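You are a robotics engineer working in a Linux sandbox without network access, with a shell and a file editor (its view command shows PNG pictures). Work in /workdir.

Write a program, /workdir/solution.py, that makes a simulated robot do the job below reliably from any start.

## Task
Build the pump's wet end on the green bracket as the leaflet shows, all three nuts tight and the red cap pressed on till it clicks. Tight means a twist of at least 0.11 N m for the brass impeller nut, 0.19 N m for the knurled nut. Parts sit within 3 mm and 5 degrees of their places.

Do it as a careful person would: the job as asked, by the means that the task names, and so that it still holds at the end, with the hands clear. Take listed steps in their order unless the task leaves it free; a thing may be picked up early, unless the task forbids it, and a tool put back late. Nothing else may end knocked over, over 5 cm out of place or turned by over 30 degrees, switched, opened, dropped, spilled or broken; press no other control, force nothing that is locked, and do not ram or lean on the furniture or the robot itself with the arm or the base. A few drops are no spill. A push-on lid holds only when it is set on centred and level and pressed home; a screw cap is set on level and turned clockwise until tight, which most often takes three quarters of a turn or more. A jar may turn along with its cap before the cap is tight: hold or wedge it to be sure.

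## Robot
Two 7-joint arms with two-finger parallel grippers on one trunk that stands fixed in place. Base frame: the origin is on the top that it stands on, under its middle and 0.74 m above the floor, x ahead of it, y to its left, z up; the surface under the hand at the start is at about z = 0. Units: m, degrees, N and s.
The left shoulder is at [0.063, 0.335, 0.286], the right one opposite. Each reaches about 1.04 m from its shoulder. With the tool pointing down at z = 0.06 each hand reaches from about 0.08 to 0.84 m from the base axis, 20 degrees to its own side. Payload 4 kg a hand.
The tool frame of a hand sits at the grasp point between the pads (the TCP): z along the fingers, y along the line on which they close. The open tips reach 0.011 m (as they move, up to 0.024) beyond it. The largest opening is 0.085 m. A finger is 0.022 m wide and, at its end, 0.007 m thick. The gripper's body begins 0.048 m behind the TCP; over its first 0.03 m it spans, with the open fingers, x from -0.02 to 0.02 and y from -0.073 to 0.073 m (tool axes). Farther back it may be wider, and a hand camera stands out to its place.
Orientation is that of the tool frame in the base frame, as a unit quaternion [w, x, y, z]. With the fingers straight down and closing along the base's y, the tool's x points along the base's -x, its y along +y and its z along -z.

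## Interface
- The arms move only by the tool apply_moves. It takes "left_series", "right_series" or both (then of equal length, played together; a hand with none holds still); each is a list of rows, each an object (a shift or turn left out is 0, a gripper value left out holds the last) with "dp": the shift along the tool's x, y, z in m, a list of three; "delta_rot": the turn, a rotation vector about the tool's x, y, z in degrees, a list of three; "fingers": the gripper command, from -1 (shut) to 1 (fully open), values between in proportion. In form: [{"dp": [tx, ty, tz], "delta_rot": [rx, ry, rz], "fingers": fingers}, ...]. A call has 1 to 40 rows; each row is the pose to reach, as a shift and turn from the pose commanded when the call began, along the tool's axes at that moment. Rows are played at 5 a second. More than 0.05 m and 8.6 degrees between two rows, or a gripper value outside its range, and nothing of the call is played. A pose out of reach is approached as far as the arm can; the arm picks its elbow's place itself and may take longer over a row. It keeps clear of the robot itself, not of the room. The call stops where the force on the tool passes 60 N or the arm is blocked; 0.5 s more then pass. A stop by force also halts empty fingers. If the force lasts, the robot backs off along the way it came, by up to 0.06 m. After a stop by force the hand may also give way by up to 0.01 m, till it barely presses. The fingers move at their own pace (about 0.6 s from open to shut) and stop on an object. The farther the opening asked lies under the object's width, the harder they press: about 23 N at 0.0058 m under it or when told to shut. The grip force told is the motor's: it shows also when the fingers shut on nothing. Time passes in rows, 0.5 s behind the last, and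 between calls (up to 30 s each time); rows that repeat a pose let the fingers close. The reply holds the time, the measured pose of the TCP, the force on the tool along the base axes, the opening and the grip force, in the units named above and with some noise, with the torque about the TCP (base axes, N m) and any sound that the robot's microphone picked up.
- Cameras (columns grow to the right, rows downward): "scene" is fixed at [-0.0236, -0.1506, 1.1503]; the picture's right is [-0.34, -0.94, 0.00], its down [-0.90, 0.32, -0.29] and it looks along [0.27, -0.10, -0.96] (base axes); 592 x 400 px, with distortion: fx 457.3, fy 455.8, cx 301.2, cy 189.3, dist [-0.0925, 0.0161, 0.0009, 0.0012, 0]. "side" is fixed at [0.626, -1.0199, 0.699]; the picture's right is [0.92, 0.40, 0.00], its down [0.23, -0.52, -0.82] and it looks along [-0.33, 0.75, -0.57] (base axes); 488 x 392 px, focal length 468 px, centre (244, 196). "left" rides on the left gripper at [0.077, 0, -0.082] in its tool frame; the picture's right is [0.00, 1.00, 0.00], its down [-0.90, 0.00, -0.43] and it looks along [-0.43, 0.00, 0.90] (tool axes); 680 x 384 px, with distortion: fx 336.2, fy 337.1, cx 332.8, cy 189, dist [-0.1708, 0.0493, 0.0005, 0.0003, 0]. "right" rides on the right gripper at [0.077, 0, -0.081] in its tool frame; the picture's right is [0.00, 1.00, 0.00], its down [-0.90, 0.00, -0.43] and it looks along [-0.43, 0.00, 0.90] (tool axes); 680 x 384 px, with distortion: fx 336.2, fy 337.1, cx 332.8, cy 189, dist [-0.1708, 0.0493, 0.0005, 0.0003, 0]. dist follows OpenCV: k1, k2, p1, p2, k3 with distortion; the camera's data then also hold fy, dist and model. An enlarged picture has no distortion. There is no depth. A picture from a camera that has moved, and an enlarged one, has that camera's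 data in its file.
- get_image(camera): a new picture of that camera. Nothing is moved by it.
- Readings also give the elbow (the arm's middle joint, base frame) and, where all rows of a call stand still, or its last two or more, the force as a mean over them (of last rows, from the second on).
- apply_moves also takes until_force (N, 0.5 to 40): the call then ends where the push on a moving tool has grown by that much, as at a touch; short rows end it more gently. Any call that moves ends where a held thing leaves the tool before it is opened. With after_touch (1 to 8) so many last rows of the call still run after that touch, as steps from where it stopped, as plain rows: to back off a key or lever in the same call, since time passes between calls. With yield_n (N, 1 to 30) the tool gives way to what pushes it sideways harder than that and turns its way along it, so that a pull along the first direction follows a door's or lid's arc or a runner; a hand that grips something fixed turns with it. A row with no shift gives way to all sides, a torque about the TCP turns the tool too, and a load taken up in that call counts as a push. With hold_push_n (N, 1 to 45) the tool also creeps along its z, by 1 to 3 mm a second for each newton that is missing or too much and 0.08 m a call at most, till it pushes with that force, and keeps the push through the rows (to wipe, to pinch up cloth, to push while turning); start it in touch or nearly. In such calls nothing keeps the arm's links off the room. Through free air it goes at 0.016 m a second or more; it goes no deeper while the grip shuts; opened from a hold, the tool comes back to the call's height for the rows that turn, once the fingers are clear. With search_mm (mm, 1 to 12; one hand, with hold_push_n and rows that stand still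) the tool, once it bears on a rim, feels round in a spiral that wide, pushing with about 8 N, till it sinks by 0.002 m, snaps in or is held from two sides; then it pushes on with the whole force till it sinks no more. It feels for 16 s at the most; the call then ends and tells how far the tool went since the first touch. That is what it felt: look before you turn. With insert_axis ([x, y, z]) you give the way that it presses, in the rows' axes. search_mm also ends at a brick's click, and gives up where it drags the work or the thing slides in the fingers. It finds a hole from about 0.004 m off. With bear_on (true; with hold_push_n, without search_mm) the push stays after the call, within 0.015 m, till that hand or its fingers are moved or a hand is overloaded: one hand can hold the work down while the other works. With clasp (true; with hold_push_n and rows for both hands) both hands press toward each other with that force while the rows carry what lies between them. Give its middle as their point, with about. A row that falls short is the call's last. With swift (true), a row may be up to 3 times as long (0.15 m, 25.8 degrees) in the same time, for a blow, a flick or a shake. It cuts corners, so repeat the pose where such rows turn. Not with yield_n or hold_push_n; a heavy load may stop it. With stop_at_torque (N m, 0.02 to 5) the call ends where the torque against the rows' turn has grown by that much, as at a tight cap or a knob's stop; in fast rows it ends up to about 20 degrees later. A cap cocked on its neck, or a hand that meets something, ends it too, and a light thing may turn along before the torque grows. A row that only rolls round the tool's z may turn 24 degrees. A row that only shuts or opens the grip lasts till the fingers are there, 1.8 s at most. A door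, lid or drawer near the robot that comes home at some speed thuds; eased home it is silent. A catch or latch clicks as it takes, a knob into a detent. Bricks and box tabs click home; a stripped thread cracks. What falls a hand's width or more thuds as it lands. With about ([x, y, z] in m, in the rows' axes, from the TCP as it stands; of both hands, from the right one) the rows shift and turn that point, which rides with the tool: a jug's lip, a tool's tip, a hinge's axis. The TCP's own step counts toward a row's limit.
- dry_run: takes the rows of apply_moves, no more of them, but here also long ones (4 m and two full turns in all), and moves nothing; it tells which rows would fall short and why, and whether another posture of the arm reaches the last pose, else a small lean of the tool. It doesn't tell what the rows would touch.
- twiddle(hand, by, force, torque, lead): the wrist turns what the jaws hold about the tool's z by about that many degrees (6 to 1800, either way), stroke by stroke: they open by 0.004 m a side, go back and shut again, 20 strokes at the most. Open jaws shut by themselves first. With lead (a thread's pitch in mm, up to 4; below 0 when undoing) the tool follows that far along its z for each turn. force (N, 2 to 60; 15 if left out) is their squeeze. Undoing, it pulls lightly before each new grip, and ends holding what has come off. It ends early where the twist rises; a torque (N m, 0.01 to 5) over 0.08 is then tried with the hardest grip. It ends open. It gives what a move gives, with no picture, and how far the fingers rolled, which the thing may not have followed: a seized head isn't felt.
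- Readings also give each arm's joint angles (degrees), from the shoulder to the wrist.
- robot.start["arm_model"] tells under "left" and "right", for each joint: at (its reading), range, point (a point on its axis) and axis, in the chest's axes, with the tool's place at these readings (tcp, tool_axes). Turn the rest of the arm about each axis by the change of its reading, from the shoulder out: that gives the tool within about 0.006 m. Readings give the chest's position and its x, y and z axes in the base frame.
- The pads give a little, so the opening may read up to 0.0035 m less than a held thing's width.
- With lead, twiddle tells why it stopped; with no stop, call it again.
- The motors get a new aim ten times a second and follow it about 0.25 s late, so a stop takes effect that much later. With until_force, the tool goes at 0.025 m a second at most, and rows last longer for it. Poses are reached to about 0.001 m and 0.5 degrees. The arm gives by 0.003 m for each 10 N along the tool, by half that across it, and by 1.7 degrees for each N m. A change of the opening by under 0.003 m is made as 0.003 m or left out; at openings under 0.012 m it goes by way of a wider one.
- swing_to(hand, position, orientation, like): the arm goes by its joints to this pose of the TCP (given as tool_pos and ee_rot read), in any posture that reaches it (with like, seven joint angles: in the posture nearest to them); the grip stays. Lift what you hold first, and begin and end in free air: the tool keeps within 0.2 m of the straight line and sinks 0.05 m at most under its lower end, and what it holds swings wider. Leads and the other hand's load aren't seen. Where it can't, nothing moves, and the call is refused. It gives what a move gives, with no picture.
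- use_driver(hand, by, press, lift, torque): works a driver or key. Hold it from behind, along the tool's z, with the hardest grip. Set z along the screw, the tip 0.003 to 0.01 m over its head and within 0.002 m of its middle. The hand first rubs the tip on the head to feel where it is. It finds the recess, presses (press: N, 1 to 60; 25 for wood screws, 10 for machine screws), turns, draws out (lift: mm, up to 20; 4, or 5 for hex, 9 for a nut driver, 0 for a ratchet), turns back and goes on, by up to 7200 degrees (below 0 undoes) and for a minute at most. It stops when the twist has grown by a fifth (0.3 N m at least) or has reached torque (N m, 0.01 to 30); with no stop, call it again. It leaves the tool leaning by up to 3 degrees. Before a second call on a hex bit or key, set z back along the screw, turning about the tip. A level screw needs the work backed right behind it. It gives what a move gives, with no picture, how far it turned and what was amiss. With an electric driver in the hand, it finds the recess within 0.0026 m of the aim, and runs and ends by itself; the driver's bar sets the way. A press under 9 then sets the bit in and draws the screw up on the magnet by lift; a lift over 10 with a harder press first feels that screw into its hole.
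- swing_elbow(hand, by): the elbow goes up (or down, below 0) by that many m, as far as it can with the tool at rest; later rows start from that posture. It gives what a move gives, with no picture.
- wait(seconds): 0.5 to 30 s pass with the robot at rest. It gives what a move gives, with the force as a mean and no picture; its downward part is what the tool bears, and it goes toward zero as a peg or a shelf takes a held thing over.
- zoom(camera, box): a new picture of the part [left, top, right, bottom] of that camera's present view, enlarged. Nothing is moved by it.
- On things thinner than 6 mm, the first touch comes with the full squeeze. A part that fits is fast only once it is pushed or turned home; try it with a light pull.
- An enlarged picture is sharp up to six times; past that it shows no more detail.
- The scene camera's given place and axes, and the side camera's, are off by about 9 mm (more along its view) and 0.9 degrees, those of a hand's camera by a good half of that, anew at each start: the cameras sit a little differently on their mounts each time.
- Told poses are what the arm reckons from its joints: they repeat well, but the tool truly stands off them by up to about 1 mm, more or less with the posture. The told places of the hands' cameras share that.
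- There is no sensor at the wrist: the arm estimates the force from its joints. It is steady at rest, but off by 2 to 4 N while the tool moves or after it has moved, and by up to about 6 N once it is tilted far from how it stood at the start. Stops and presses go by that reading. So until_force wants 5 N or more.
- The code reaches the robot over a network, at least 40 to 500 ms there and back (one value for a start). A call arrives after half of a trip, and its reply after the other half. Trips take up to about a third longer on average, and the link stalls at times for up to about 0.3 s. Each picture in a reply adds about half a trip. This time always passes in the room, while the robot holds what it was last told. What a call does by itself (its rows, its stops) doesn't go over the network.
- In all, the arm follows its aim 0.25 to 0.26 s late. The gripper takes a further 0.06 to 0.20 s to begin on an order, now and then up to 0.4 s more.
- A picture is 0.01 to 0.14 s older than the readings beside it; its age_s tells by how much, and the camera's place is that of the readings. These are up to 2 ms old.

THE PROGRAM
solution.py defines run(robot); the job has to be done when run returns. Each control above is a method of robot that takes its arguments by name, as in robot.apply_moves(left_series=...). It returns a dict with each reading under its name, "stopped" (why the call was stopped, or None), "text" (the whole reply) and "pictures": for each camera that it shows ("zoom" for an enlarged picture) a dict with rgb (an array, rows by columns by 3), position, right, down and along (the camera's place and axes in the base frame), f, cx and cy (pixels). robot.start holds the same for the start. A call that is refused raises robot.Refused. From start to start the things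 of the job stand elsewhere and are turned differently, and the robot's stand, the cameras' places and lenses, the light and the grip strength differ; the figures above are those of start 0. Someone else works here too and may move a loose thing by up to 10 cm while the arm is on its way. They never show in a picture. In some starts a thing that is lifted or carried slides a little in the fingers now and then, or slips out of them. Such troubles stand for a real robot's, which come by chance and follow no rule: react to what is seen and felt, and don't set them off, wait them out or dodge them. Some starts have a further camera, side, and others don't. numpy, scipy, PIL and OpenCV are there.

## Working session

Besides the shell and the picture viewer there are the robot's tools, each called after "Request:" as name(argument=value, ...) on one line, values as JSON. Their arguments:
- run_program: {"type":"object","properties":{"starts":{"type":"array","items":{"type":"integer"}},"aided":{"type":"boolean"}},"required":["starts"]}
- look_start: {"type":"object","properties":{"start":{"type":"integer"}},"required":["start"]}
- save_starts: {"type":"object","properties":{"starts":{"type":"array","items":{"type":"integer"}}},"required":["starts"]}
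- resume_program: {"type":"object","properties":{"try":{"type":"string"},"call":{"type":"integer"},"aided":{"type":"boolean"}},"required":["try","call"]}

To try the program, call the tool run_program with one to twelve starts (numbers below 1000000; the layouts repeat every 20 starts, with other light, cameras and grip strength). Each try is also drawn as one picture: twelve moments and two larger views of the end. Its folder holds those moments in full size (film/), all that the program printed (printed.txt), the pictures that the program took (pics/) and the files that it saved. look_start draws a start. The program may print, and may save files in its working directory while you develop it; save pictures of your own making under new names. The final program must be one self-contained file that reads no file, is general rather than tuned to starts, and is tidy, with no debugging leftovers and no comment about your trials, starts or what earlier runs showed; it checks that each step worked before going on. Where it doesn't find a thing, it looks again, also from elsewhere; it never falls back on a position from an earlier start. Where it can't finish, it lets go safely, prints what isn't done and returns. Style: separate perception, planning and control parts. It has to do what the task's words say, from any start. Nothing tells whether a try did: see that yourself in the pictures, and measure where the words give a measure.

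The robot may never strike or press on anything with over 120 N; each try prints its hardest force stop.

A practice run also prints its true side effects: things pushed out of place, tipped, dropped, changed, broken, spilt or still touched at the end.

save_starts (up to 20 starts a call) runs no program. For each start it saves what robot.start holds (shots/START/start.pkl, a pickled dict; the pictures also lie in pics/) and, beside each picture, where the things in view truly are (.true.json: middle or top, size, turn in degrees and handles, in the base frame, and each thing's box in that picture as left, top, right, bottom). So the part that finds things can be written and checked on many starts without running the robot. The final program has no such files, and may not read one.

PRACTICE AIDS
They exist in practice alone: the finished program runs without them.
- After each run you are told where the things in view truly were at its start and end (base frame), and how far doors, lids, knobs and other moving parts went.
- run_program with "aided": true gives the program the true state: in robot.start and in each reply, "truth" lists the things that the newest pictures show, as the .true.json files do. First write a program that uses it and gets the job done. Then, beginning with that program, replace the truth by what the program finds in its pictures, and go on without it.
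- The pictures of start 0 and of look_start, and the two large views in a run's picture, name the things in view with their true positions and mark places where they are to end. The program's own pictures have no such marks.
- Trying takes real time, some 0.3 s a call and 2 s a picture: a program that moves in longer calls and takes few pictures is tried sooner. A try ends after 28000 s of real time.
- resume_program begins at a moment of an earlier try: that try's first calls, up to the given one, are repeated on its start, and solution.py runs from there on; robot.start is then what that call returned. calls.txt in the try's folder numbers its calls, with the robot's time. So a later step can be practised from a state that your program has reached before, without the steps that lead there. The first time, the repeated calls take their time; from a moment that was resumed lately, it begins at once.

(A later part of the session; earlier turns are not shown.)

```bash
cd /workdir && wc -l src/*.py && cat src/a_geometry.py src/b_catalogue.py
```

```text
  205 src/a_geometry.py
  213 src/b_catalogue.py
  198 src/c_vision.py
  238 src/d_finding.py
  361 src/e_planning.py
  212 src/f_hands.py
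  232 src/g_crew.py
  349 src/h_job.py
 2008 total
"""Builds the pump's wet end on the green bracket, in the order that the leaflet gives.

The file has five parts: geometry, the catalogue of parts, perception, planning and control.
Lengths are in metres and angles in degrees, unless a name or a comment says otherwise.
"""
from contextlib import suppress
from dataclasses import dataclass, replace
from functools import lru_cache, partial
from itertools import combinations, islice, product

import cv2
import numpy as np
from scipy.optimize import least_squares
from scipy.spatial.distance import cdist
from scipy.spatial.transform import Rotation

MM = 0.001
UP = np.array([0.0, 0.0, 1.0])
SIDES = ("left", "right")


# ======================================================================================
# Geometry
# ======================================================================================

def wrap(angle, period=360.0):
    """The equivalent angle that is nearest to zero."""
    return (angle + period / 2) % period - period / 2


def heading(vector):
    return float(np.degrees(np.arctan2(vector[1], vector[0])))


def direction(angle):
    return np.array([np.cos(np.radians(angle)), np.sin(np.radians(angle)), 0.0])


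def turn(rotvec):
    """The matrix of a rotation vector in degrees."""
    return cv2.Rodrigues(np.radians(np.asarray(rotvec, float)))[0]


def rotvec_of(matrix):
    return Rotation.from_matrix(matrix).as_rotvec(degrees=True)


def nearest_rotation(matrix):
    u, _, vt = np.linalg.svd(np.asarray(matrix, float))
    return u @ vt


def length(vector):
    return float(np.linalg.norm(vector))


class Pose:
    """A frame: its origin p and its axes, the columns of R."""

    def __init__(self, p=(0.0, 0.0, 0.0), R=np.eye(3)):
        self.p, self.R = np.array(p, float), np.array(R, float)

    @staticmethod
    def upright(p, yaw=0.0):
        return Pose(p, turn(UP * yaw))

    @staticmethod
    def tool(p, yaw, lean=0.0):
        """A tool that points down, its camera behind it as seen along yaw, leaning about its closing line."""
        return Pose(p, turn(UP * yaw) @ turn([0, 180 + lean, 0]))

    def __matmul__(self, other):
        return Pose(self.p + self.R @ other.p, self.R @ other.R)

    def inverse(self):
        return Pose(-self.R.T @ self.p, self.R.T)

    def out(self, points):
        """Points of this frame, given in its parent."""
        return np.asarray(points, float) @ self.R.T + self.p

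    def into(self, points):
        """Points of the parent, given in this frame."""
        return (np.asarray(points, float) - self.p) @ self.R

    def shifted(self, by):
        return Pose(self.p + by, self.R)

    def at_height(self, z):
        return Pose([self.p[0], self.p[1], z], self.R)

    def nudged(self, step):
        """Moved by three shifts (mm) and three turns (degrees) along its own axes."""
        return self @ Pose(np.asarray(step[:3]) * MM, turn(step[3:6]))

    @property
    def yaw(self):
        return heading(self.R[:, 1]) - 90.0

    @property
    def tilt(self):
        return float(np.degrees(np.arccos(np.clip(self.R[2, 2], -1, 1))))


def box_points(low, high, spacing=np.inf):
    """A grid of points that fills a box; only its corners if no spacing is given."""
    axes = [np.linspace(a, b, max(2, int(np.ceil(abs(b - a) / spacing)) + 1)) for a, b in zip(low, high)]
    return np.stack(np.meshgrid(*axes), -1).reshape(-1, 3)


def ring_points(radius, height, count=24):
    return np.array([direction(360 * i / count) * radius + UP * height for i in range(count)])


class Shape:
    """The edges that a thing shows to a camera and the upright tubes that make its body (given in mm)."""

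    def __init__(self):
        self.points, self.tangents = np.zeros((0, 3)), np.zeros((0, 3))
        self.flanks, self.tubes = [], []

    def _add(self, points, tangents):
        self.points = np.vstack([self.points, points * MM])
        self.tangents = np.vstack([self.tangents, tangents])
        return self

    def arc(self, r, z, start, end, at=(0, 0)):
        count = int(np.clip(r * 4, 24, 72) * (end - start) / 360)
        a = np.radians(start + (np.arange(count) + 0.5) * (end - start) / count)
        return self._add(np.c_[at[0] + r * np.cos(a), at[1] + r * np.sin(a), np.full(count, z)],
                         np.c_[-np.sin(a), np.cos(a), np.zeros(count)])

    def circle(self, r, z, at=(0, 0)):
        return self.arc(r, z, 0, 360, at)

    def line(self, a, b, count):
        a, b = np.array(a, float), np.array(b, float)
        share = (np.arange(count)[:, None] + 1) / (count + 1)
        return self._add(a + share * (b - a), np.tile((b - a) / length(b - a), (count, 1)))

    def hexagon(self, across_flats, z, count=6):
        """A regular hexagon with a corner on the x axis."""
        corners = [direction(60 * i) * across_flats / np.sqrt(3) + UP * z for i in range(7)]
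        for a, b in zip(corners, corners[1:]):
            self.line(a, b, count)
        return self

    def flank(self, r, z0, z1, count, at=(0, 0)):
        """The two outlines of an upright cylinder."""
        self.flanks.append((np.array(at) * MM, r * MM, np.linspace(z0, z1, count) * MM))
        return self

    def tube(self, inner, outer, z0, z1, at=(0, 0)):
        self.tubes.append(np.array([*at, inner, outer, z0, z1]) * MM)
        return self

    def among(self, others):
        """The same edges, hidden also by other shapes, each given with its upright pose in this one's frame."""
        shape = Shape()
        shape.points, shape.tangents, shape.flanks = self.points, self.tangents, self.flanks
        shape.tubes = self.tubes + [np.r_[pose.out([*tube[:2], 0])[:2], tube[2:4], tube[4:] + pose.p[2]]
                                    for other, pose in others for tube in other.tubes]
        return shape

    def hides(self, points, eye, margin=0.3 * MM):
        """Whether the body stands between each point and the eye."""
        ray = eye - points
        rise = np.where(np.abs(ray[:, 2]) < 1e-9, 1e-9, ray[:, 2])
        flat = ray[:, :2]
        hidden = np.zeros(len(points), bool)
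        for x, y, inner, outer, z0, z1 in self.tubes:
            span = np.clip([(z0 + margin - points[:, 2]) / rise, (z1 - margin - points[:, 2]) / rise], 0, 1)
            first, last = span.min(0), span.max(0)
            start = points[:, :2] - [x, y]
            closest = np.clip(-(start * flat).sum(1) / ((flat ** 2).sum(1) + 1e-12), first, last)
            near, at_first, at_last = (np.linalg.norm(start + flat * t[:, None], axis=1) for t in (closest, first, last))
            in_wall = np.maximum(at_first, at_last) > inner + margin if inner else True
            hidden |= (last > first) & (near < outer - margin) & in_wall
        return hidden

    def edges_seen_from(self, eye):
        points, tangents = [self.points], [self.tangents]
        for at, r, heights in self.flanks:
            toward = eye[:2] - at
            spread = np.degrees(np.arccos(min(1.0, r / max(length(toward), 1e-9))))
            for angle in (heading(toward) - spread, heading(toward) + spread):
                points.append(np.r_[at, 0] + direction(angle) * r + heights[:, None] * UP)
                tangents.append(np.tile(UP, (len(heights), 1)))
        points, tangents = np.vstack(points), np.vstack(tangents)
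        seen = ~self.hides(points, eye)
        return points[seen], tangents[seen]




class TippedShape:
    """A shape that lies in an attitude of its own within an upright frame; an upright tube round it stands for its body."""

    def __init__(self, shape, attitude, radius, height):
        self.shape, self.attitude, self.points = shape, attitude, attitude.out(shape.points)
        self.tubes = [np.array([0, 0, 0, radius, 0, height])]

    def edges_seen_from(self, eye):
        points, tangents = self.shape.edges_seen_from(self.attitude.into(eye))
        return self.attitude.out(points), tangents @ self.attitude.R.T
# ======================================================================================
# Catalogue: the parts, the bracket and the gripper
# ======================================================================================

@dataclass(frozen=True, eq=False)
class Kind:
    """A kind of part. Its frame stands under its middle, at its foot."""
    name: str
    shape: Shape
    rings: tuple         # (radius, height) of the circles that give it away from afar
    face: tuple          # (radius, height) of a ring on its top that shows its colour
    colour: str
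    radius: float
    height: float
    grip_width: float
    grip_level: float    # how far above its foot the finger tips end
    period: float = 0.0  # the turn after which it fits again; 0 if it is round
    mark: Shape = None   # edges that tell it from what looks like it
    faint: bool = False  # whether it may hardly stand out from the bench
    flats: bool = False  # whether it is taken across the flats of a hexagon
    lean: float = 0.0    # how far a hand has to lean to bring it down past the tip of the shaft
    attitude: Pose = Pose()  # the pose of the part itself in this frame
    waist: float = 0.0   # the point of the part's own axis under which this frame stands

    @property
    def part(self):
        """The kind that it is when it stands upright."""
        return self

    @property
    def pillars(self):
        """Its body as upright cylinders: x, y, radius and top."""
        return [(x, y, outer, top) for x, y, _, outer, _, top in self.shape.tubes]

    @property
    def hull(self):
        """Points all round its body."""
        return np.vstack([ring_points(outer, z, 12) + [x, y, 0] for x, y, _, outer, *ends in self.shape.tubes for z in ends])


@dataclass(frozen=True, eq=False)
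class TippedKind(Kind):
    """A part that has fallen over. Unless it is upside down, its top points along the frame's x."""
    part: Kind = None


def tipped(kind, tilt, waist, width, shape, spin=0.0, **changes):
    """The part at rest at a tilt, showing this shape. It is taken at a waist of this width (both in mm)."""
    R = turn([0, tilt, 0]) @ turn(UP * spin)
    hull = (kind.hull - UP * waist * MM) @ R.T
    raised, attitude = -hull[:, 2].min(), Pose(-R[:, 2] * waist * MM - UP * hull[:, 2].min(), R)
    radius, height = np.linalg.norm(hull[:, :2], axis=1).max(), np.ptp(hull[:, 2])
    return TippedKind(kind.name, TippedShape(shape, attitude, radius, height), (), (0, raised), kind.colour, radius, height,
                      width * MM, max(1.5 * MM, raised - 8 * MM), 0 if tilt == 180 else 360,
                      attitude=attitude, waist=waist * MM, part=kind, **changes)


def metres(*values):
    return tuple(np.array(values) * MM)


STUD_TOP = 130 * MM
SHAFT_TOP = 136 * MM
INLET_TOP = 156 * MM


def cover_shape():
    shape = Shape().circle(12.7, 54).circle(17, 53.4).circle(30, 13.5).tube(12.7, 17, 0, 54).tube(12.7, 30, 0, 13.5)
    for sign in (1, -1):
        ear = (52 * sign, 0)
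        shape.circle(3.7, 16, ear).arc(11, 15.5, 90 - 90 * sign - 115, 90 - 90 * sign + 115, ear)
        shape.tube(3.7, 11, 6, 15.5, ear).tube(0, 9, 6, 14.5, (37 * sign, 0))
        for y in (9, -9):
            shape.line((30 * sign, y, 14.5), (45 * sign, y, 14.5), 6)
    return shape.flank(17, 20, 50, 6)


def brass_nut_shape():
    shape = Shape().hexagon(16, 12).hexagon(16, 0).circle(7.4, 14).tube(0, 8, 0, 12).tube(0, 7.4, 12, 14)
    for i in range(6):
        corner = direction(60 * i) * 16 / np.sqrt(3)
        shape.line(corner, corner + UP * 12, 4)
    return shape


def knurled_nut_shape():
    """The flat lands of its 24 teeth, on the top face, under the chamfer and at the lower end."""
    shape = Shape().tube(0, 11.6, 5, 17).tube(0, 12.3, 5, 16).tube(0, 7, 0, 5)
    for r, z in ((11.6, 17), (12.45, 16), (12.45, 5)):
        for tooth in range(0, 360, 15):
            shape.line(direction(tooth - 3.75) * r + UP * z, direction(tooth + 3.75) * r + UP * z, 2)
    return shape


def bracket_shape():
    """The bracket on its plate. Its x axis runs through the studs, and the brass outlet points along its -y."""
    shape = Shape().circle(39.3, 33.8).circle(46.3, 12.4).circle(23, 36).circle(3, 136).circle(4, 134.3)
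    shape.tube(0, 39.3, 12, 33.8).tube(0, 46.3, 9, 12.4).tube(0, 5.5, 34, 124).tube(0, 4, 124, 134.3)
    corners = [(89.3, 59.3, 9.4), (-89.3, 59.3, 9.4), (-89.3, -59.3, 9.4), (89.3, -59.3, 9.4)]
    for a, b in zip(corners, corners[1:] + corners[:1]):
        shape.line(a, b, 30)
    for stud in ((52, 0), (-52, 0)):
        shape.flank(3, 45, 126, 16, stud).circle(1.9, 130, stud).tube(0, 3, 30, 129, stud).tube(0, 12, 20, 32, stud)
    return shape.flank(4, 126, 134, 5).tube(0, 13, 10, 34, (0, -48))


BRACKET = Kind("bracket", bracket_shape(), metres((39.3, 33.8), (24, 35)), metres(32, 34), "green", 108 * MM, SHAFT_TOP,
               0, 0, 360)
CERAMIC = Kind("ceramic seal ring",
               Shape().circle(6.5, 8.9).circle(13, 8.7).circle(13, 5).circle(13.1, 0).tube(6.4, 13, 0, 8.9),
               metres((6.5, 8.9), (13, 8.7)), metres(9.8, 9), "plain", 13 * MM, 9 * MM, 26 * MM, 1.5 * MM,
               mark=Shape().circle(6.5, 8.9))
SPRING = Kind("spring seal",
              Shape().circle(6.3, 16.5).circle(12, 16.4).circle(11.9, 0).tube(6.3, 11.9, 0, 16.5),
              metres((6.3, 16.5), (12, 16.4)), metres(9.3, 16.5), "plain", 12 * MM, 16.5 * MM, 24 * MM, 2 * MM,
              mark=Shape().circle(6.3, 16.5))
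CHAMBER = Kind("seal chamber",
               Shape().circle(22.6, 26.8).circle(30, 23.7).circle(30, 0).circle(26, 24).flank(30, 3, 21, 5)
               .tube(22.6, 30, 0, 23.7).tube(22.6, 25, 23, 26.8),
               metres((22.6, 26.8), (30, 23.7)), metres(28, 24), "plain", 30 * MM, 27 * MM, 60 * MM, 7 * MM, lean=20)
IMPELLER = Kind("impeller",
                Shape().circle(9.5, 21.7).circle(21.9, 2).hexagon(10.6, 22).tube(5.3, 9.5, 0, 22).tube(5.3, 21.9, 0, 2),
                metres((9.5, 21.7), (21.9, 2)), metres(7.8, 22), "plain", 22 * MM, 22 * MM, 18 * MM, 11.5 * MM, 60,
                mark=Shape().circle(9.5, 21.7).flank(9.5, 12, 20, 8), flats=True)
DIFFUSER = Kind("diffuser ring",
                Shape().circle(22.6, 24.7).circle(30, 21.9).circle(30, 0).circle(26, 22).circle(11.7, 15.9)
                .flank(30, 3, 19, 5).tube(22.6, 30, 0, 21.9).tube(22.6, 25, 21, 24.7),
                metres((30, 21.9), (11.7, 15.9)), metres(28, 22), "plain", 30 * MM, 25 * MM, 60 * MM, 14 * MM,
                mark=Shape().circle(11.7, 15.9))
BRASS_NUT = Kind("brass nut", brass_nut_shape(),
                 metres((7.4, 14), (8.6, 10)), metres(4.5, 15.5), "brass", 9.2 * MM, 16.5 * MM, 16 * MM, 2 * MM, 60,
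                 flats=True)
COVER = Kind("inlet cover", cover_shape(),
             metres((12.7, 54), (30, 13.5)), metres(15, 54), "green", 63 * MM, 54 * MM, 34 * MM, 30 * MM, 180)
KNURLED_NUT = Kind("knurled nut", knurled_nut_shape(),
                   metres((11.8, 16.5), (12.2, 5)), metres(7, 17), "plain", 12.5 * MM, 17 * MM, 24.8 * MM, 4.5 * MM, 15,
                   faint=True)
CAP = Kind("red cap",
           Shape().circle(20.2, 14.3).circle(20.3, 0).flank(20.3, 2, 12, 4).tube(0, 20.2, 0, 14.3),
           metres((20.2, 14.3),), metres(12, 15), "red", 20.5 * MM, 15 * MM, 40.5 * MM, 3 * MM)

PARTS = (CERAMIC, SPRING, CHAMBER, IMPELLER, DIFFUSER, BRASS_NUT, COVER, KNURLED_NUT, CAP)
TIPPED = [tipped(kind, tilt, waist, width, kind.shape, spin) for kind, waist, width, spin, tilts in (
    (CERAMIC, 4.5, 26, 0, (90, 180)), (SPRING, 8, 24, 0, (90, 180)), (CHAMBER, 12, 60, 0, (90, 180)),
    (IMPELLER, 2, 44, 0, (122, 180)), (DIFFUSER, 11, 60, 0, (90, 180)), (BRASS_NUT, 6, 18, 30, (90,)),
    (COVER, 40, 34, 90, (108, 180)), (KNURLED_NUT, 10.5, 24.8, 0, (90, 180)), (CAP, 7.5, 40.5, 0, (90, 180))) for tilt in tilts]


@dataclass(frozen=True, eq=False)
class Step:
    """A step of the leaflet: a part, and its seat in the bracket's frame."""
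    kind: Kind
    seat: Pose
    entry: float = SHAFT_TOP  # the height of the tip that the part goes over
    pitch: float = 0.0        # of a nut's thread, in mm
    torque: float = 0.0       # the twist from which a nut counts as tight, in N m


def seat_at(x, z, yaw=0.0):
    return Pose.upright([x * MM, 0, z * MM], yaw)


STEPS = (Step(CERAMIC, seat_at(0, 34)),
         Step(SPRING, seat_at(0, 43)),
         Step(CHAMBER, seat_at(0, 34)),
         Step(IMPELLER, seat_at(0, 59.5, 30)),
         Step(DIFFUSER, seat_at(0, 58)),
         Step(IMPELLER, seat_at(0, 81.5, 30)),
         Step(DIFFUSER, seat_at(0, 80)),
         Step(IMPELLER, seat_at(0, 103.5, 30)),
         Step(BRASS_NUT, seat_at(0, 125), pitch=1.25, torque=0.11),
         Step(COVER, seat_at(0, 102)),
         Step(KNURLED_NUT, seat_at(52, 118), STUD_TOP, pitch=1.0, torque=0.19),
         Step(KNURLED_NUT, seat_at(-52, 118), STUD_TOP, pitch=1.0, torque=0.19),
         Step(CAP, seat_at(0, 144), INLET_TOP))
NUTS = (BRASS_NUT, KNURLED_NUT)
CASINGS = (CHAMBER, DIFFUSER, COVER)  # these are not guided by the shaft, but drop over a low spigot
COVER_NUTS = [step for step in STEPS if step.kind is KNURLED_NUT]

# The leaflet's frame stands under its middle, with x along its foot and y toward its back.
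LEAFLET_SIZE = np.array([0.42, 0.193, 0.265])
LEAFLET_FOOT = np.array([0, -LEAFLET_SIZE[1] / 2, 0])
LEAFLET_RISE = np.array([0, 0.153, LEAFLET_SIZE[2]])  # from its foot to its top edge
# The wall with its sign rises right behind the leaflet, and cartons may line the wall on both sides, from this corner on.
CARTON_CORNER = np.array([0.37, -0.09, 0.125])
PLATE_SIZE = np.array([0.18, 0.12, 0.012])

FINGER_WIDTH = 22 * MM
WIDEST = 85 * MM
PALM_BEHIND_TCP = 48 * MM
HAND_BOXES = (((-0.02, -0.073, -0.078), (0.02, 0.073, -PALM_BEHIND_TCP)),  # the gripper's knuckles
              ((-0.038, -0.045, -0.15), (0.038, 0.045, -0.078)),           # its body
              ((0.038, -0.03, -0.125), (0.115, 0.03, -0.065)),             # the camera
              ((0.038, -0.055, -0.2), (0.1, 0.055, -0.125)),               # the housing over it
              ((-0.04, -0.04, -0.35), (0.04, 0.04, -0.15)))                # the wrist


def tip_reach(opening):
    """How far the finger tips stand beyond the TCP; they swing back as they open."""
    return float(np.interp(opening, metres(0, 12, 26, 42, 60, 72, 85), metres(24.2, 24.2, 23.7, 22.2, 18.9, 15.7, 11.2)))


def finger_boxes(opening):
    """The pads and their links, as boxes (low corner, high corner) in the tool frame."""
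    tip, half, boxes = tip_reach(opening), opening / 2, []
    for x, y0, y1, z0, z1 in ((FINGER_WIDTH / 2, half, half + 8 * MM, tip - 38 * MM, tip),
                              (8 * MM, half + 8 * MM, half + 14 * MM, tip - 38 * MM, tip - 6 * MM),
                              (14 * MM, half, half + 22 * MM, tip - 52 * MM, tip - 32 * MM),
                              (19 * MM, half, max(half + 30 * MM, 62 * MM), -PALM_BEHIND_TCP, tip - 44 * MM)):
        boxes += [((-x, sign * y0, z0), (x, sign * y1, z1)) for sign in (1, -1)]
    return boxes
```

```bash
cd /workdir && cat src/c_vision.py
```

```text
# ======================================================================================
# Perception: pictures, and fitting shapes to their edges
# ======================================================================================

class Lens:
    """Maps points in a camera's frame to pixels."""

    def __init__(self, picture):
        self.focal = np.array([picture["f"], picture.get("fy", picture["f"])], float)
        self.centre = np.array([picture["cx"], picture["cy"]], float) - 0.5
        self.bend = np.array(picture.get("dist", np.zeros(5)), float)
        self.size = np.array(picture["rgb"].shape[1::-1])

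    def pixels(self, points):
        depth = np.maximum(points[..., 2], 1e-3)
        x, y = np.clip(points[..., 0] / depth, -3, 3), np.clip(points[..., 1] / depth, -3, 3)
        if self.bend.any():
            k1, k2, p1, p2, k3 = self.bend
            r2 = np.minimum(x * x + y * y, 2.5)
            gain = 1 + r2 * (k1 + r2 * (k2 + r2 * k3))
            x, y = (x * gain + 2 * p1 * x * y + p2 * (r2 + 2 * x * x), y * gain + p1 * (r2 + 2 * y * y) + 2 * p2 * x * y)
        return np.stack([x, y], -1) * self.focal + self.centre

    def holds(self, pixels, border=2):
        return ((pixels >= border) & (pixels <= self.size - 1 - border)).all(-1)


def told_camera(picture):
    return Pose(picture["position"], nearest_rotation(np.c_[picture["right"], picture["down"], picture["along"]]))


def sample(image, pixels):
    """The image's values at any array of pixel positions."""
    flat = pixels.reshape(-1, 2).astype(np.float32)
    count, width = len(flat), 1024
    flat = np.vstack([flat, np.zeros((width - count % width, 2), np.float32)]).reshape(-1, width, 2)
    values = cv2.remap(image, flat, None, cv2.INTER_LINEAR, borderMode=cv2.BORDER_REPLICATE)
    return values.reshape(-1, *image.shape[2:])[:count].reshape(*pixels.shape[:-1], *image.shape[2:])


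def edge_field(tone, floor):
    """Per pixel, the direction of its edge as a doubled angle, of length 1 where the contrast is well over floor."""
    gx, gy = (cv2.Sobel(tone, cv2.CV_32F, *order, ksize=3, scale=1 / 8) for order in ((1, 0), (0, 1)))
    xx, xy, yy = (gx * gx).sum(-1), (gx * gy).sum(-1), (gy * gy).sum(-1)
    return np.dstack([xx - yy, 2 * xy]) / (xx + yy + floor ** 2)[..., None]


class View:
    """A picture with the pose of its camera, the pose of the tool that carried it, and what hides the scene."""

    def __init__(self, picture, camera, tool=None):
        self.rgb, self.lens, self.camera, self.tool = picture["rgb"], Lens(picture), camera, tool
        self.clear = np.ones(self.rgb.shape[:2], np.uint8)
        self._tones, self._fields = {}, {}

    def pixels(self, points):
        return self.lens.pixels(self.camera.into(points))

    def scale(self, point):
        """Pixels to the metre at that point."""
        return self.lens.focal[0] / max(self.camera.into(point)[2], 1e-3)

    def cover(self, points):
        """Marks the picture as blocked inside the outline of these points."""
        ahead = points[self.camera.into(points)[:, 2] > 0.01]
        if len(ahead) >= 3:
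            outline = cv2.convexHull(np.clip(self.pixels(ahead), -20000, 20000).astype(np.int32))
            cv2.fillConvexPoly(self.clear, outline, 0)

    def shows(self, pixels):
        return self.lens.holds(pixels) & (sample(self.clear, pixels) > 0)

    def colours(self, points):
        """The colours of those of the points that are in sight."""
        pixels = self.pixels(points)
        return sample(self.rgb, pixels)[self.shows(pixels)].astype(float)

    def tone(self, blur=1.0):
        """The smoothed picture, its shadows lifted so that edges count alike in light and dark."""
        if blur not in self._tones:
            self._tones[blur] = cv2.GaussianBlur(16 * np.sqrt(self.rgb.astype(np.float32) + 4), (0, 0), blur)
        return self._tones[blur]

    def field(self, blur=1.0):
        if blur not in self._fields:
            self._fields[blur] = edge_field(self.tone(blur), 3.5 / blur)
        return self._fields[blur]

    def edges(self, shape, pose):
        """The shape's edge points that are in sight: in its own frame, as pixels, and their normals in the picture."""
        points, tangents = shape.edges_seen_from(pose.into(self.camera.p))
        pixels = self.pixels(pose.out(points))
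        along = self.pixels(pose.out(points + tangents * 0.1 * MM)) - pixels
        along /= np.linalg.norm(along, axis=1, keepdims=True) + 1e-12
        seen = self.shows(pixels)
        return points[seen], pixels[seen], (along[:, ::-1] * [-1, 1])[seen]

    def agreement(self, pixels, normals, blur=1.0):
        """From 0 to 1: how clearly an edge with each normal runs through each pixel."""
        doubled = np.stack([normals[:, 0] ** 2 - normals[:, 1] ** 2, 2 * normals[:, 0] * normals[:, 1]], -1)
        return np.clip((sample(self.field(blur), pixels) * doubled).sum(-1), 0, 1) ** 3

    def nearest_edges(self, pixels, normals, reach):
        """How far along each normal the likeliest edge lies (pixels), and a weight for it."""
        steps = np.arange(-np.ceil(reach) - 1.5, np.ceil(reach) + 1.6, 0.5)
        track = pixels[:, None] + normals[:, None] * steps[:, None]
        sideways = (normals[:, ::-1] * [-1, 1])[:, None]
        profile = sum(sample(self.tone(), track + sideways * k) for k in (-1.5, 0, 1.5)) / 3
        slope, steps = np.linalg.norm(profile[:, 2:] - profile[:, :-2], axis=-1), steps[1:-1]
        peak = (slope[:, 1:-1] >= slope[:, :-2]) & (slope[:, 1:-1] > slope[:, 2:])
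        worth = peak * slope[:, 1:-1] / (slope[:, 1:-1] + 8) * np.exp(-(steps[1:-1] / reach) ** 2)
        rows, best = np.arange(len(pixels)), worth.argmax(1) + 1
        before, top, after = (slope[rows, best + k] for k in (-1, 0, 1))
        offset = steps[best] + 0.25 * np.clip((before - after) / np.minimum(before - 2 * top + after, -1e-6), -1, 1)
        return offset, (worth.max(1) > 0) * self.agreement(pixels + normals * offset[:, None], normals)


def match_score(views, shape, pose):
    """From 0 to 1: the share of the shape's edges in sight that the pictures bear out."""
    scores = []
    for view in views:
        _, pixels, normals = view.edges(shape, pose)
        slack = max(0.6, 0.2 * MM * view.scale(pose.p))
        scores.append(np.max([view.agreement(pixels + normals * k * slack, normals) for k in (-1, 0, 1)], axis=0))
    scores = np.concatenate(scores)
    return float(scores.sum() / max(len(scores), 0.3 * len(shape.points) * len(views)))


def best_of(views, shape, pose, shifts, turns=(0.0,), grain=0.5 * MM):
    """The pose that fits best among the given shifts (parent frame) and turns about the shape's own axis."""
    best, best_score = pose, -1.0
    for angle in turns:
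        turned, scores = pose.nudged([0, 0, 0, 0, 0, angle]), np.zeros(len(shifts))
        for view in views:
            points, _, normals = view.edges(shape, turned)
            if len(points):
                blur = max(1.0, round(0.6 * grain * view.scale(pose.p)))
                pixels = view.pixels(turned.out(points) + shifts[:, None])
                scores += (view.agreement(pixels, normals, blur) * view.shows(pixels)).mean(1)
        if scores.max() > best_score:
            best, best_score = turned.shifted(shifts[scores.argmax()]), scores.max()
    return best


def shift_grid(span, step, axes=np.eye(3)[:2]):
    """Shifts of up to span along the two axes."""
    ticks = np.arange(-round(span / step), round(span / step) + 1) * step
    return np.stack(np.meshgrid(ticks, ticks), -1).reshape(-1, 2) @ axes


def refine(views, shape, pose, slack, reaches=(1.2, 0.6, 0.4)):
    """Draws the shape onto the nearest edges, looking as far as each reach (mm) in turn.

    slack says how far each of the pose's three shifts (mm) and turns (degrees) may be off; 0 holds one fixed.
    """
    slack = np.array(slack, float)
    free, step = np.flatnonzero(slack), np.zeros(6)
    for reach in reaches:
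        pairs = []
        for view in views:
            points, pixels, normals = view.edges(shape, pose.nudged(step))
            if len(points):
                scale = view.scale(pose.p) * MM
                offset, weight = view.nearest_edges(pixels, normals, max(1.5, reach * scale))
                spread = max(0.5, scale * max(0.12, reach / 4))
                pairs.append((view, points, pixels + normals * offset[:, None], normals / spread, weight))
        if not pairs:
            break

        def misses(step):
            moved = pose.nudged(step)
            return np.concatenate([((v.pixels(moved.out(p)) - goal) * n).sum(1) for v, p, goal, n, _ in pairs])

        weights, miss = np.concatenate([pair[-1] for pair in pairs]), misses(step)
        slopes = np.stack([(misses(step + 0.01 * np.eye(6)[i]) - miss) / 0.01 for i in free], 1)
        change = np.zeros(len(free))
        for _ in range(8):
            trust = 0.25 * weights / (1 + (miss + slopes @ change) ** 2)
            normal = slopes.T @ (slopes * trust[:, None]) + np.diag(slack[free] ** -2)
            change = -np.linalg.solve(normal, slopes.T @ (trust * miss) + step[free] / slack[free] ** 2)
        step[free] += change
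    return pose.nudged(step)


def zoom_box(pixels, size, most=6.0):
    """The part of a picture, shaped like the whole, that holds these pixels and is enlarged so many times at most."""
    low, high = pixels.min(0), pixels.max(0)
    half = size / 2 * np.clip(((high - low) / size).max(), 1 / most, 1)
    middle = np.clip((low + high) / 2, half, size - half)
    return [int(round(value)) for value in (*(middle - half), *(middle + half))]


def tile_boxes(size, share=0.58):
    """Four overlapping parts that make up a picture."""
    (w, h), (x, y) = np.round(size * share), size - np.round(size * share)
    return [[int(left), int(top), int(left + w), int(top + h)] for top in (0, y) for left in (0, x)]
```

```bash
cd /workdir && cat src/d_finding.py
```

```text
# ======================================================================================
# Perception: finding the bracket, the parts and the furniture
# ======================================================================================

@dataclass(eq=False)
class Thing:
    kind: Kind
    pose: Pose
    score: float = 1.0

    @property
    def is_sure(self):
        return self.score >= 0.42


def has_colour(colours, name):
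    """Which of the RGB values pass for the named colour, whatever the light."""
    r, g, b = np.moveaxis(np.asarray(colours, float) + 2, -1, 0)
    high, low = np.maximum(np.maximum(r, g), b), np.minimum(np.minimum(r, g), b)
    return {"green": lambda: (g > 1.13 * r) & (g > 0.95 * b) & (b > r),
            "red": lambda: (r > 1.35 * g) & (r > 1.35 * b) & (g < 1.3 * b),
            "brass": lambda: (r > 1.35 * b) & (g > 1.2 * b) & (r > 0.98 * g),
            "plain": lambda: high < 1.6 * low}[name]()


def colour_share(view, kind, pose):
    colours = view.colours(pose.out(ring_points(*kind.face)))
    return float(has_colour(colours, kind.colour).mean()) if len(colours) >= 6 else 0.0


class TopView:
    """A picture laid out on a level plane, in which level circles are round and can be searched for."""
    HEIGHT = 16 * MM

    def __init__(self, view, spread=1.15):
        self.view, self.eye = view, view.camera.p
        far = spread * self.eye[2]
        ground = np.r_[self.eye[:2], self.HEIGHT] + shift_grid(far, far / 40)
        ground = ground[view.lens.holds(view.pixels(ground))]
        self.empty = len(ground) < 4
        if self.empty:
            return
        self.step = max(0.7 * MM, 0.9 / view.scale(ground.mean(0)))
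        self.origin = ground[:, :2].min(0) - far / 40
        xs, ys = (np.arange(a, b, self.step) for a, b in zip(self.origin, ground[:, :2].max(0) + far / 40))
        pixels = view.pixels(np.stack(np.meshgrid(xs, ys, [self.HEIGHT]), -1)[:, :, 0])
        shown = cv2.erode(view.shows(pixels).astype(np.uint8), np.ones((3, 3), np.uint8))
        self.field = edge_field(sample(view.tone(0.8), pixels), 3.5) * shown[..., None]

    def ring_scores(self, radius, height):
        """For each cell, how well a circle over it, at that height, is borne out."""
        grow = (self.eye[2] - self.HEIGHT) / (self.eye[2] - height)
        cells = radius * grow / self.step
        y, x = np.mgrid[-int(cells) - 2:int(cells) + 3, -int(cells) - 2:int(cells) + 3]
        band, angle = np.clip(1.2 - np.abs(np.hypot(x, y) - cells), 0, 1), 2 * np.arctan2(y, x)
        scores = sum(cv2.filter2D(self.field[..., i], -1, band * wave / band.sum(), borderType=cv2.BORDER_CONSTANT)
                     for i, wave in enumerate((np.cos(angle), np.sin(angle))))
        shift = (self.eye[:2] - self.origin) / self.step * (1 - grow)
        return cv2.warpAffine(scores, np.c_[np.eye(2) * grow, shift], scores.shape[::-1],
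                              flags=cv2.INTER_LINEAR | cv2.WARP_INVERSE_MAP)

    def candidates(self, kind, least, most=5):
        """Where a part of this kind may stand, going by its circles and its colour."""
        if self.empty:
            return []
        scores = np.mean([self.ring_scores(*ring) for ring in kind.rings], axis=0)
        window = np.ones((int(kind.rings[0][0] / self.step) * 2 + 1,) * 2, np.uint8)
        rows, columns = np.nonzero((scores > least) & (scores >= cv2.dilate(scores, window)))
        things = [Thing(kind, Pose([*(self.origin + self.step * np.array([c, r])), 0]), float(scores[r, c]))
                  for r, c in zip(rows, columns)]
        things = sorted(things, key=lambda thing: -thing.score)[:40]
        return [thing for thing in things if colour_share(self.view, kind, thing.pose) > 0.5][:most]


def fit_standing(views, kind, near, span=3 * MM):
    """The part, standing upright within span of a pose, as the pictures show it."""
    grain = max(0.4 * MM, span / 12, 0.7 / views[0].scale(near.p))
    pose = best_of(views, kind.shape, near, shift_grid(span, grain), grain=grain)
    if kind.period:
        turns = np.arange(0, kind.period, min(4.0, kind.period / 6))
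        pose = best_of(views, kind.shape, pose, shift_grid(3 * grain, grain), turns, grain)
    pose = refine(views, kind.shape, pose, [2, 2, 0.7, 0, 0, 4 if kind.period else 0])
    return Thing(kind, pose, match_score(views, kind.shape, pose))


LOOK_ALIKES = ((CERAMIC, SPRING, KNURLED_NUT), (CHAMBER, DIFFUSER))


def is_borne_out(view, thing, least_if_faint=0.28):
    """Whether the view shows the part's edges, and its mark if that is in sight."""
    kind = thing.kind
    if not (thing.is_sure or kind.faint and thing.score > least_if_faint):
        return False
    if not kind.mark:
        return True
    mark = kind.mark.among([(kind.shape, Pose())])
    in_sight = len(view.edges(mark, thing.pose)[0]) > 0.6 * len(mark.points)
    return not in_sight or match_score([view], mark, thing.pose) > 0.25


def recognise(view, guesses, span=4 * MM):
    """The part that stands where the guesses say, be it of their kinds or one that looks like them; or None."""
    places = {guess.kind: guess.pose for guess in guesses[::-1]}
    for guess, family in product(guesses, LOOK_ALIKES):
        if guess.kind in family:
            places = {**dict.fromkeys(family, guess.pose), **places}
    fits = [fit_standing([view], kind, pose, span) for kind, pose in places.items()]
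    fits = [fit for fit in fits if is_borne_out(view, fit)]
    return max(fits, key=lambda fit: fit.score + 0.25 * bool(fit.kind.mark), default=None)


def fit_bracket(view, near):
    """The bracket near a place, or None. The brass outlet tells its front from its back."""
    grain = max(1.5 * MM, 1 / view.scale(near.p))
    pose = best_of([view], BRACKET.shape, near, shift_grid(2 * grain, grain), np.arange(0, 180, 2.0), 2 * grain)
    pose = refine([view], BRACKET.shape, pose, [5, 5, 10, 1, 1, 3], (4, 2, 1))
    pose = Pose.upright(pose.p * [1, 1, 0] + (view.camera.p - pose.p) * [1, 1, 0] * pose.p[2] / -view.camera.p[2], pose.yaw)
    outlet = box_points((-0.008, -0.056, 0.03), (0.008, -0.044, 0.03), 0.004)
    choices = [pose, pose.nudged([0, 0, 0, 0, 0, 180])]
    brass = [has_colour(view.colours(choice.out(outlet)), "brass").sum() / len(outlet) for choice in choices]
    if max(brass) < 0.25 + min(brass):
        return None
    pose = choices[int(np.argmax(brass))]
    fitted = refine([view], BRACKET.shape, pose, [5, 5, 10, 1, 1, 3], (2, 1))
    return Thing(BRACKET, pose, match_score([view], BRACKET.shape, fitted))


def find_bracket(views):
    """The bracket's pose as the best of these views shows it, or None."""
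    found = [fit_bracket(view, near.pose) for view in views for near in TopView(view).candidates(BRACKET, 0.2, 3)]
    found = [thing for thing in found if thing and thing.score > 0.35]
    return max(found, key=lambda thing: thing.score).pose if found else None


def fit_bracket_closely(view, shape, near, span):
    """The bracket within span of a pose, free to seem tilted and raised, as it does to a camera that sits askew."""
    ray = near.out(UP * 0.03) - view.camera.p
    fits = []
    for depth in (0, 0.012, -0.012, 0.024, -0.024):
        pose = near.shifted(ray / length(ray) * depth)
        pose = best_of([view], shape, pose, shift_grid(span, 2 * MM), np.arange(-4, 5, 2), 2.5 * MM)
        pose = refine([view], shape, pose, [4, 4, 8, 1.5, 1.5, 2], (3, 2, 1.2, 0.6, 0.4))
        fits.append(Thing(BRACKET, pose, match_score([view], shape, pose)))
        if fits[-1].score > 0.68:
            break
    return max(fits, key=lambda fit: fit.score)


def refit_bracket(view, shape, known):
    """The bracket's pose that puts the tip of its shaft where this view has it."""
    pose = refine([view], shape, known, [1, 1, 0.5, 0.2, 0.2, 0.3])
    if match_score([view], shape, pose) < 0.35:
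        return known
    return Pose.upright(pose.out(UP * SHAFT_TOP) * [1, 1, 0], pose.yaw)


def fit_held(view, thing):
    """A part in the fingers as the view shows it, given the pose in the tool frame from which it may have slid."""
    kind, before = thing.kind, view.tool @ thing.pose
    in_place = best_of([view], kind.shape, before, shift_grid(1.6 * MM, 0.4 * MM))
    slides = shift_grid(6 * MM, 0.5 * MM, view.tool.R.T[::2]) + view.tool.R[:, 2] * 3 * MM
    pads = view.tool.out([0, 0, tip_reach(kind.grip_width) - 4 * MM])
    fits = []
    for swing in (None, 0, -5, 5, -11, 11):
        swivel = turn(view.tool.R[:, 1] * (swing or 0))
        swung = Pose(pads + swivel @ (before.p - pads), swivel @ before.R)
        pose = in_place if swing is None else best_of([view], kind.shape, swung, slides)
        pose = refine([view], kind.shape, pose, [2, 2, 1, 2, 2, 3 if kind.period else 0])
        fits.append(Thing(kind, view.tool.inverse() @ pose, match_score([view], kind.shape, pose)))
    return max(fits, key=lambda fit: fit.score + 0.08 * (fit is fits[0]))


def fit_seated(view, kind, seat, others):
    """A part at or above its seat as the view shows it; others are the things round it."""
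    shape = kind.shape.among([(other.kind.shape, seat.inverse() @ other.pose) for other in others])
    heights = np.arange(-4, max(20, (SHAFT_TOP - seat.p[2]) / MM), 0.5)[:, None] * MM * UP
    turns = np.arange(0, kind.period, kind.period / 12) if kind in NUTS else (0.0,)
    pose = best_of([view], shape, seat, heights, turns, MM)
    pose = refine([view], shape, pose, [0.4, 0.4, 2, 1, 1, 3 if kind.period else 0])
    return Thing(kind, pose, match_score([view], shape, pose))


def fit_leaflet(views, near, span, turns):
    """The leaflet near a pose, by its outline, which is brighter inside than outside; with a score from 0 to 1."""
    half, slope = np.array([LEAFLET_SIZE[0] / 2, 0, 0]), LEAFLET_RISE / length(LEAFLET_RISE)
    rim, inward = [], []
    for share in np.linspace(0.03, 0.97, 20):
        foot, middle = LEAFLET_FOOT + half * (2 * share - 1), LEAFLET_FOOT + LEAFLET_RISE * share
        rim += [foot, foot + LEAFLET_RISE, middle - half, middle + half]
        inward += [slope, -slope, [1, 0, 0], [-1, 0, 0]]
    rim, inward = np.array(rim), np.array(inward) * 0.005
    step = max(0.003, span / 30)
    shifts, best, best_score = shift_grid(span, step, near.R.T[:2]), near, -1.0
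    shifts = shifts[np.abs(shifts @ near.R[:, 1]) <= max(span / 2, 0.03)]
    greys = [view.tone().mean(-1) for view in views]
    for angle in turns:
        pose, total, count = near.nudged([0, 0, 0, 0, 0, angle]), 0.0, 0.0
        for view, grey in zip(views, greys):
            inside, outside = (view.pixels(pose.out(rim + sign * inward) + shifts[:, None]) for sign in (1, -1))
            shown = view.shows(inside) & view.shows(outside)
            total = total + (np.tanh((sample(grey, inside) - sample(grey, outside)) / 30) * shown).sum(1)
            count = count + shown.sum(1)
        scores = total / np.maximum(count, len(rim) / 2)
        if scores.max() > best_score:
            best, best_score = pose.shifted(shifts[scores.argmax()]), float(scores.max())
    return best, best_score


def free_of_cartons(views, leaflet, sign, known):
    """How far along the wall, to one side of the leaflet, the views show no carton, going on from where that is known."""
    while known < 0.7:
        patch = leaflet.out(box_points((sign * known, -0.03, 0.01), (sign * (known + 0.04), 0.05, 0.02), 0.008))
        sights = [colours for view in views for colours in [view.colours(patch)] if len(colours) == len(patch)]
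        if not sights or any(has_colour(colours, "brass").mean() > 0.08 for colours in sights):
            break
        known += 0.01
    return known


def solve_mount(sightings, bracket):
    """How a hand's camera truly sits, and where that hand finds the bracket.

    Each sighting is the camera's told pose and the bracket's pose in the camera's frame.
    """
    marks = box_points((-0.05, -0.04, 0.02), (0.05, 0.04, 0.12))

    def unpack(x):
        return Pose().nudged(x[:6]), bracket.nudged([*x[6:9], 0, 0, x[9]])

    def misses(x):
        mount, place = unpack(x)
        gaps = [((told @ mount @ seen).out(marks) - place.out(marks)).ravel() / MM for told, seen in sightings]
        return np.concatenate(gaps + [x[:3] / [10, 10, 20], x[3:6] / 1.5, [place.p[2] / (0.5 * MM)]])

    answer = least_squares(misses, np.zeros(10))
    return *unpack(answer.x), float(np.sqrt(np.mean(answer.fun ** 2))) * MM
```

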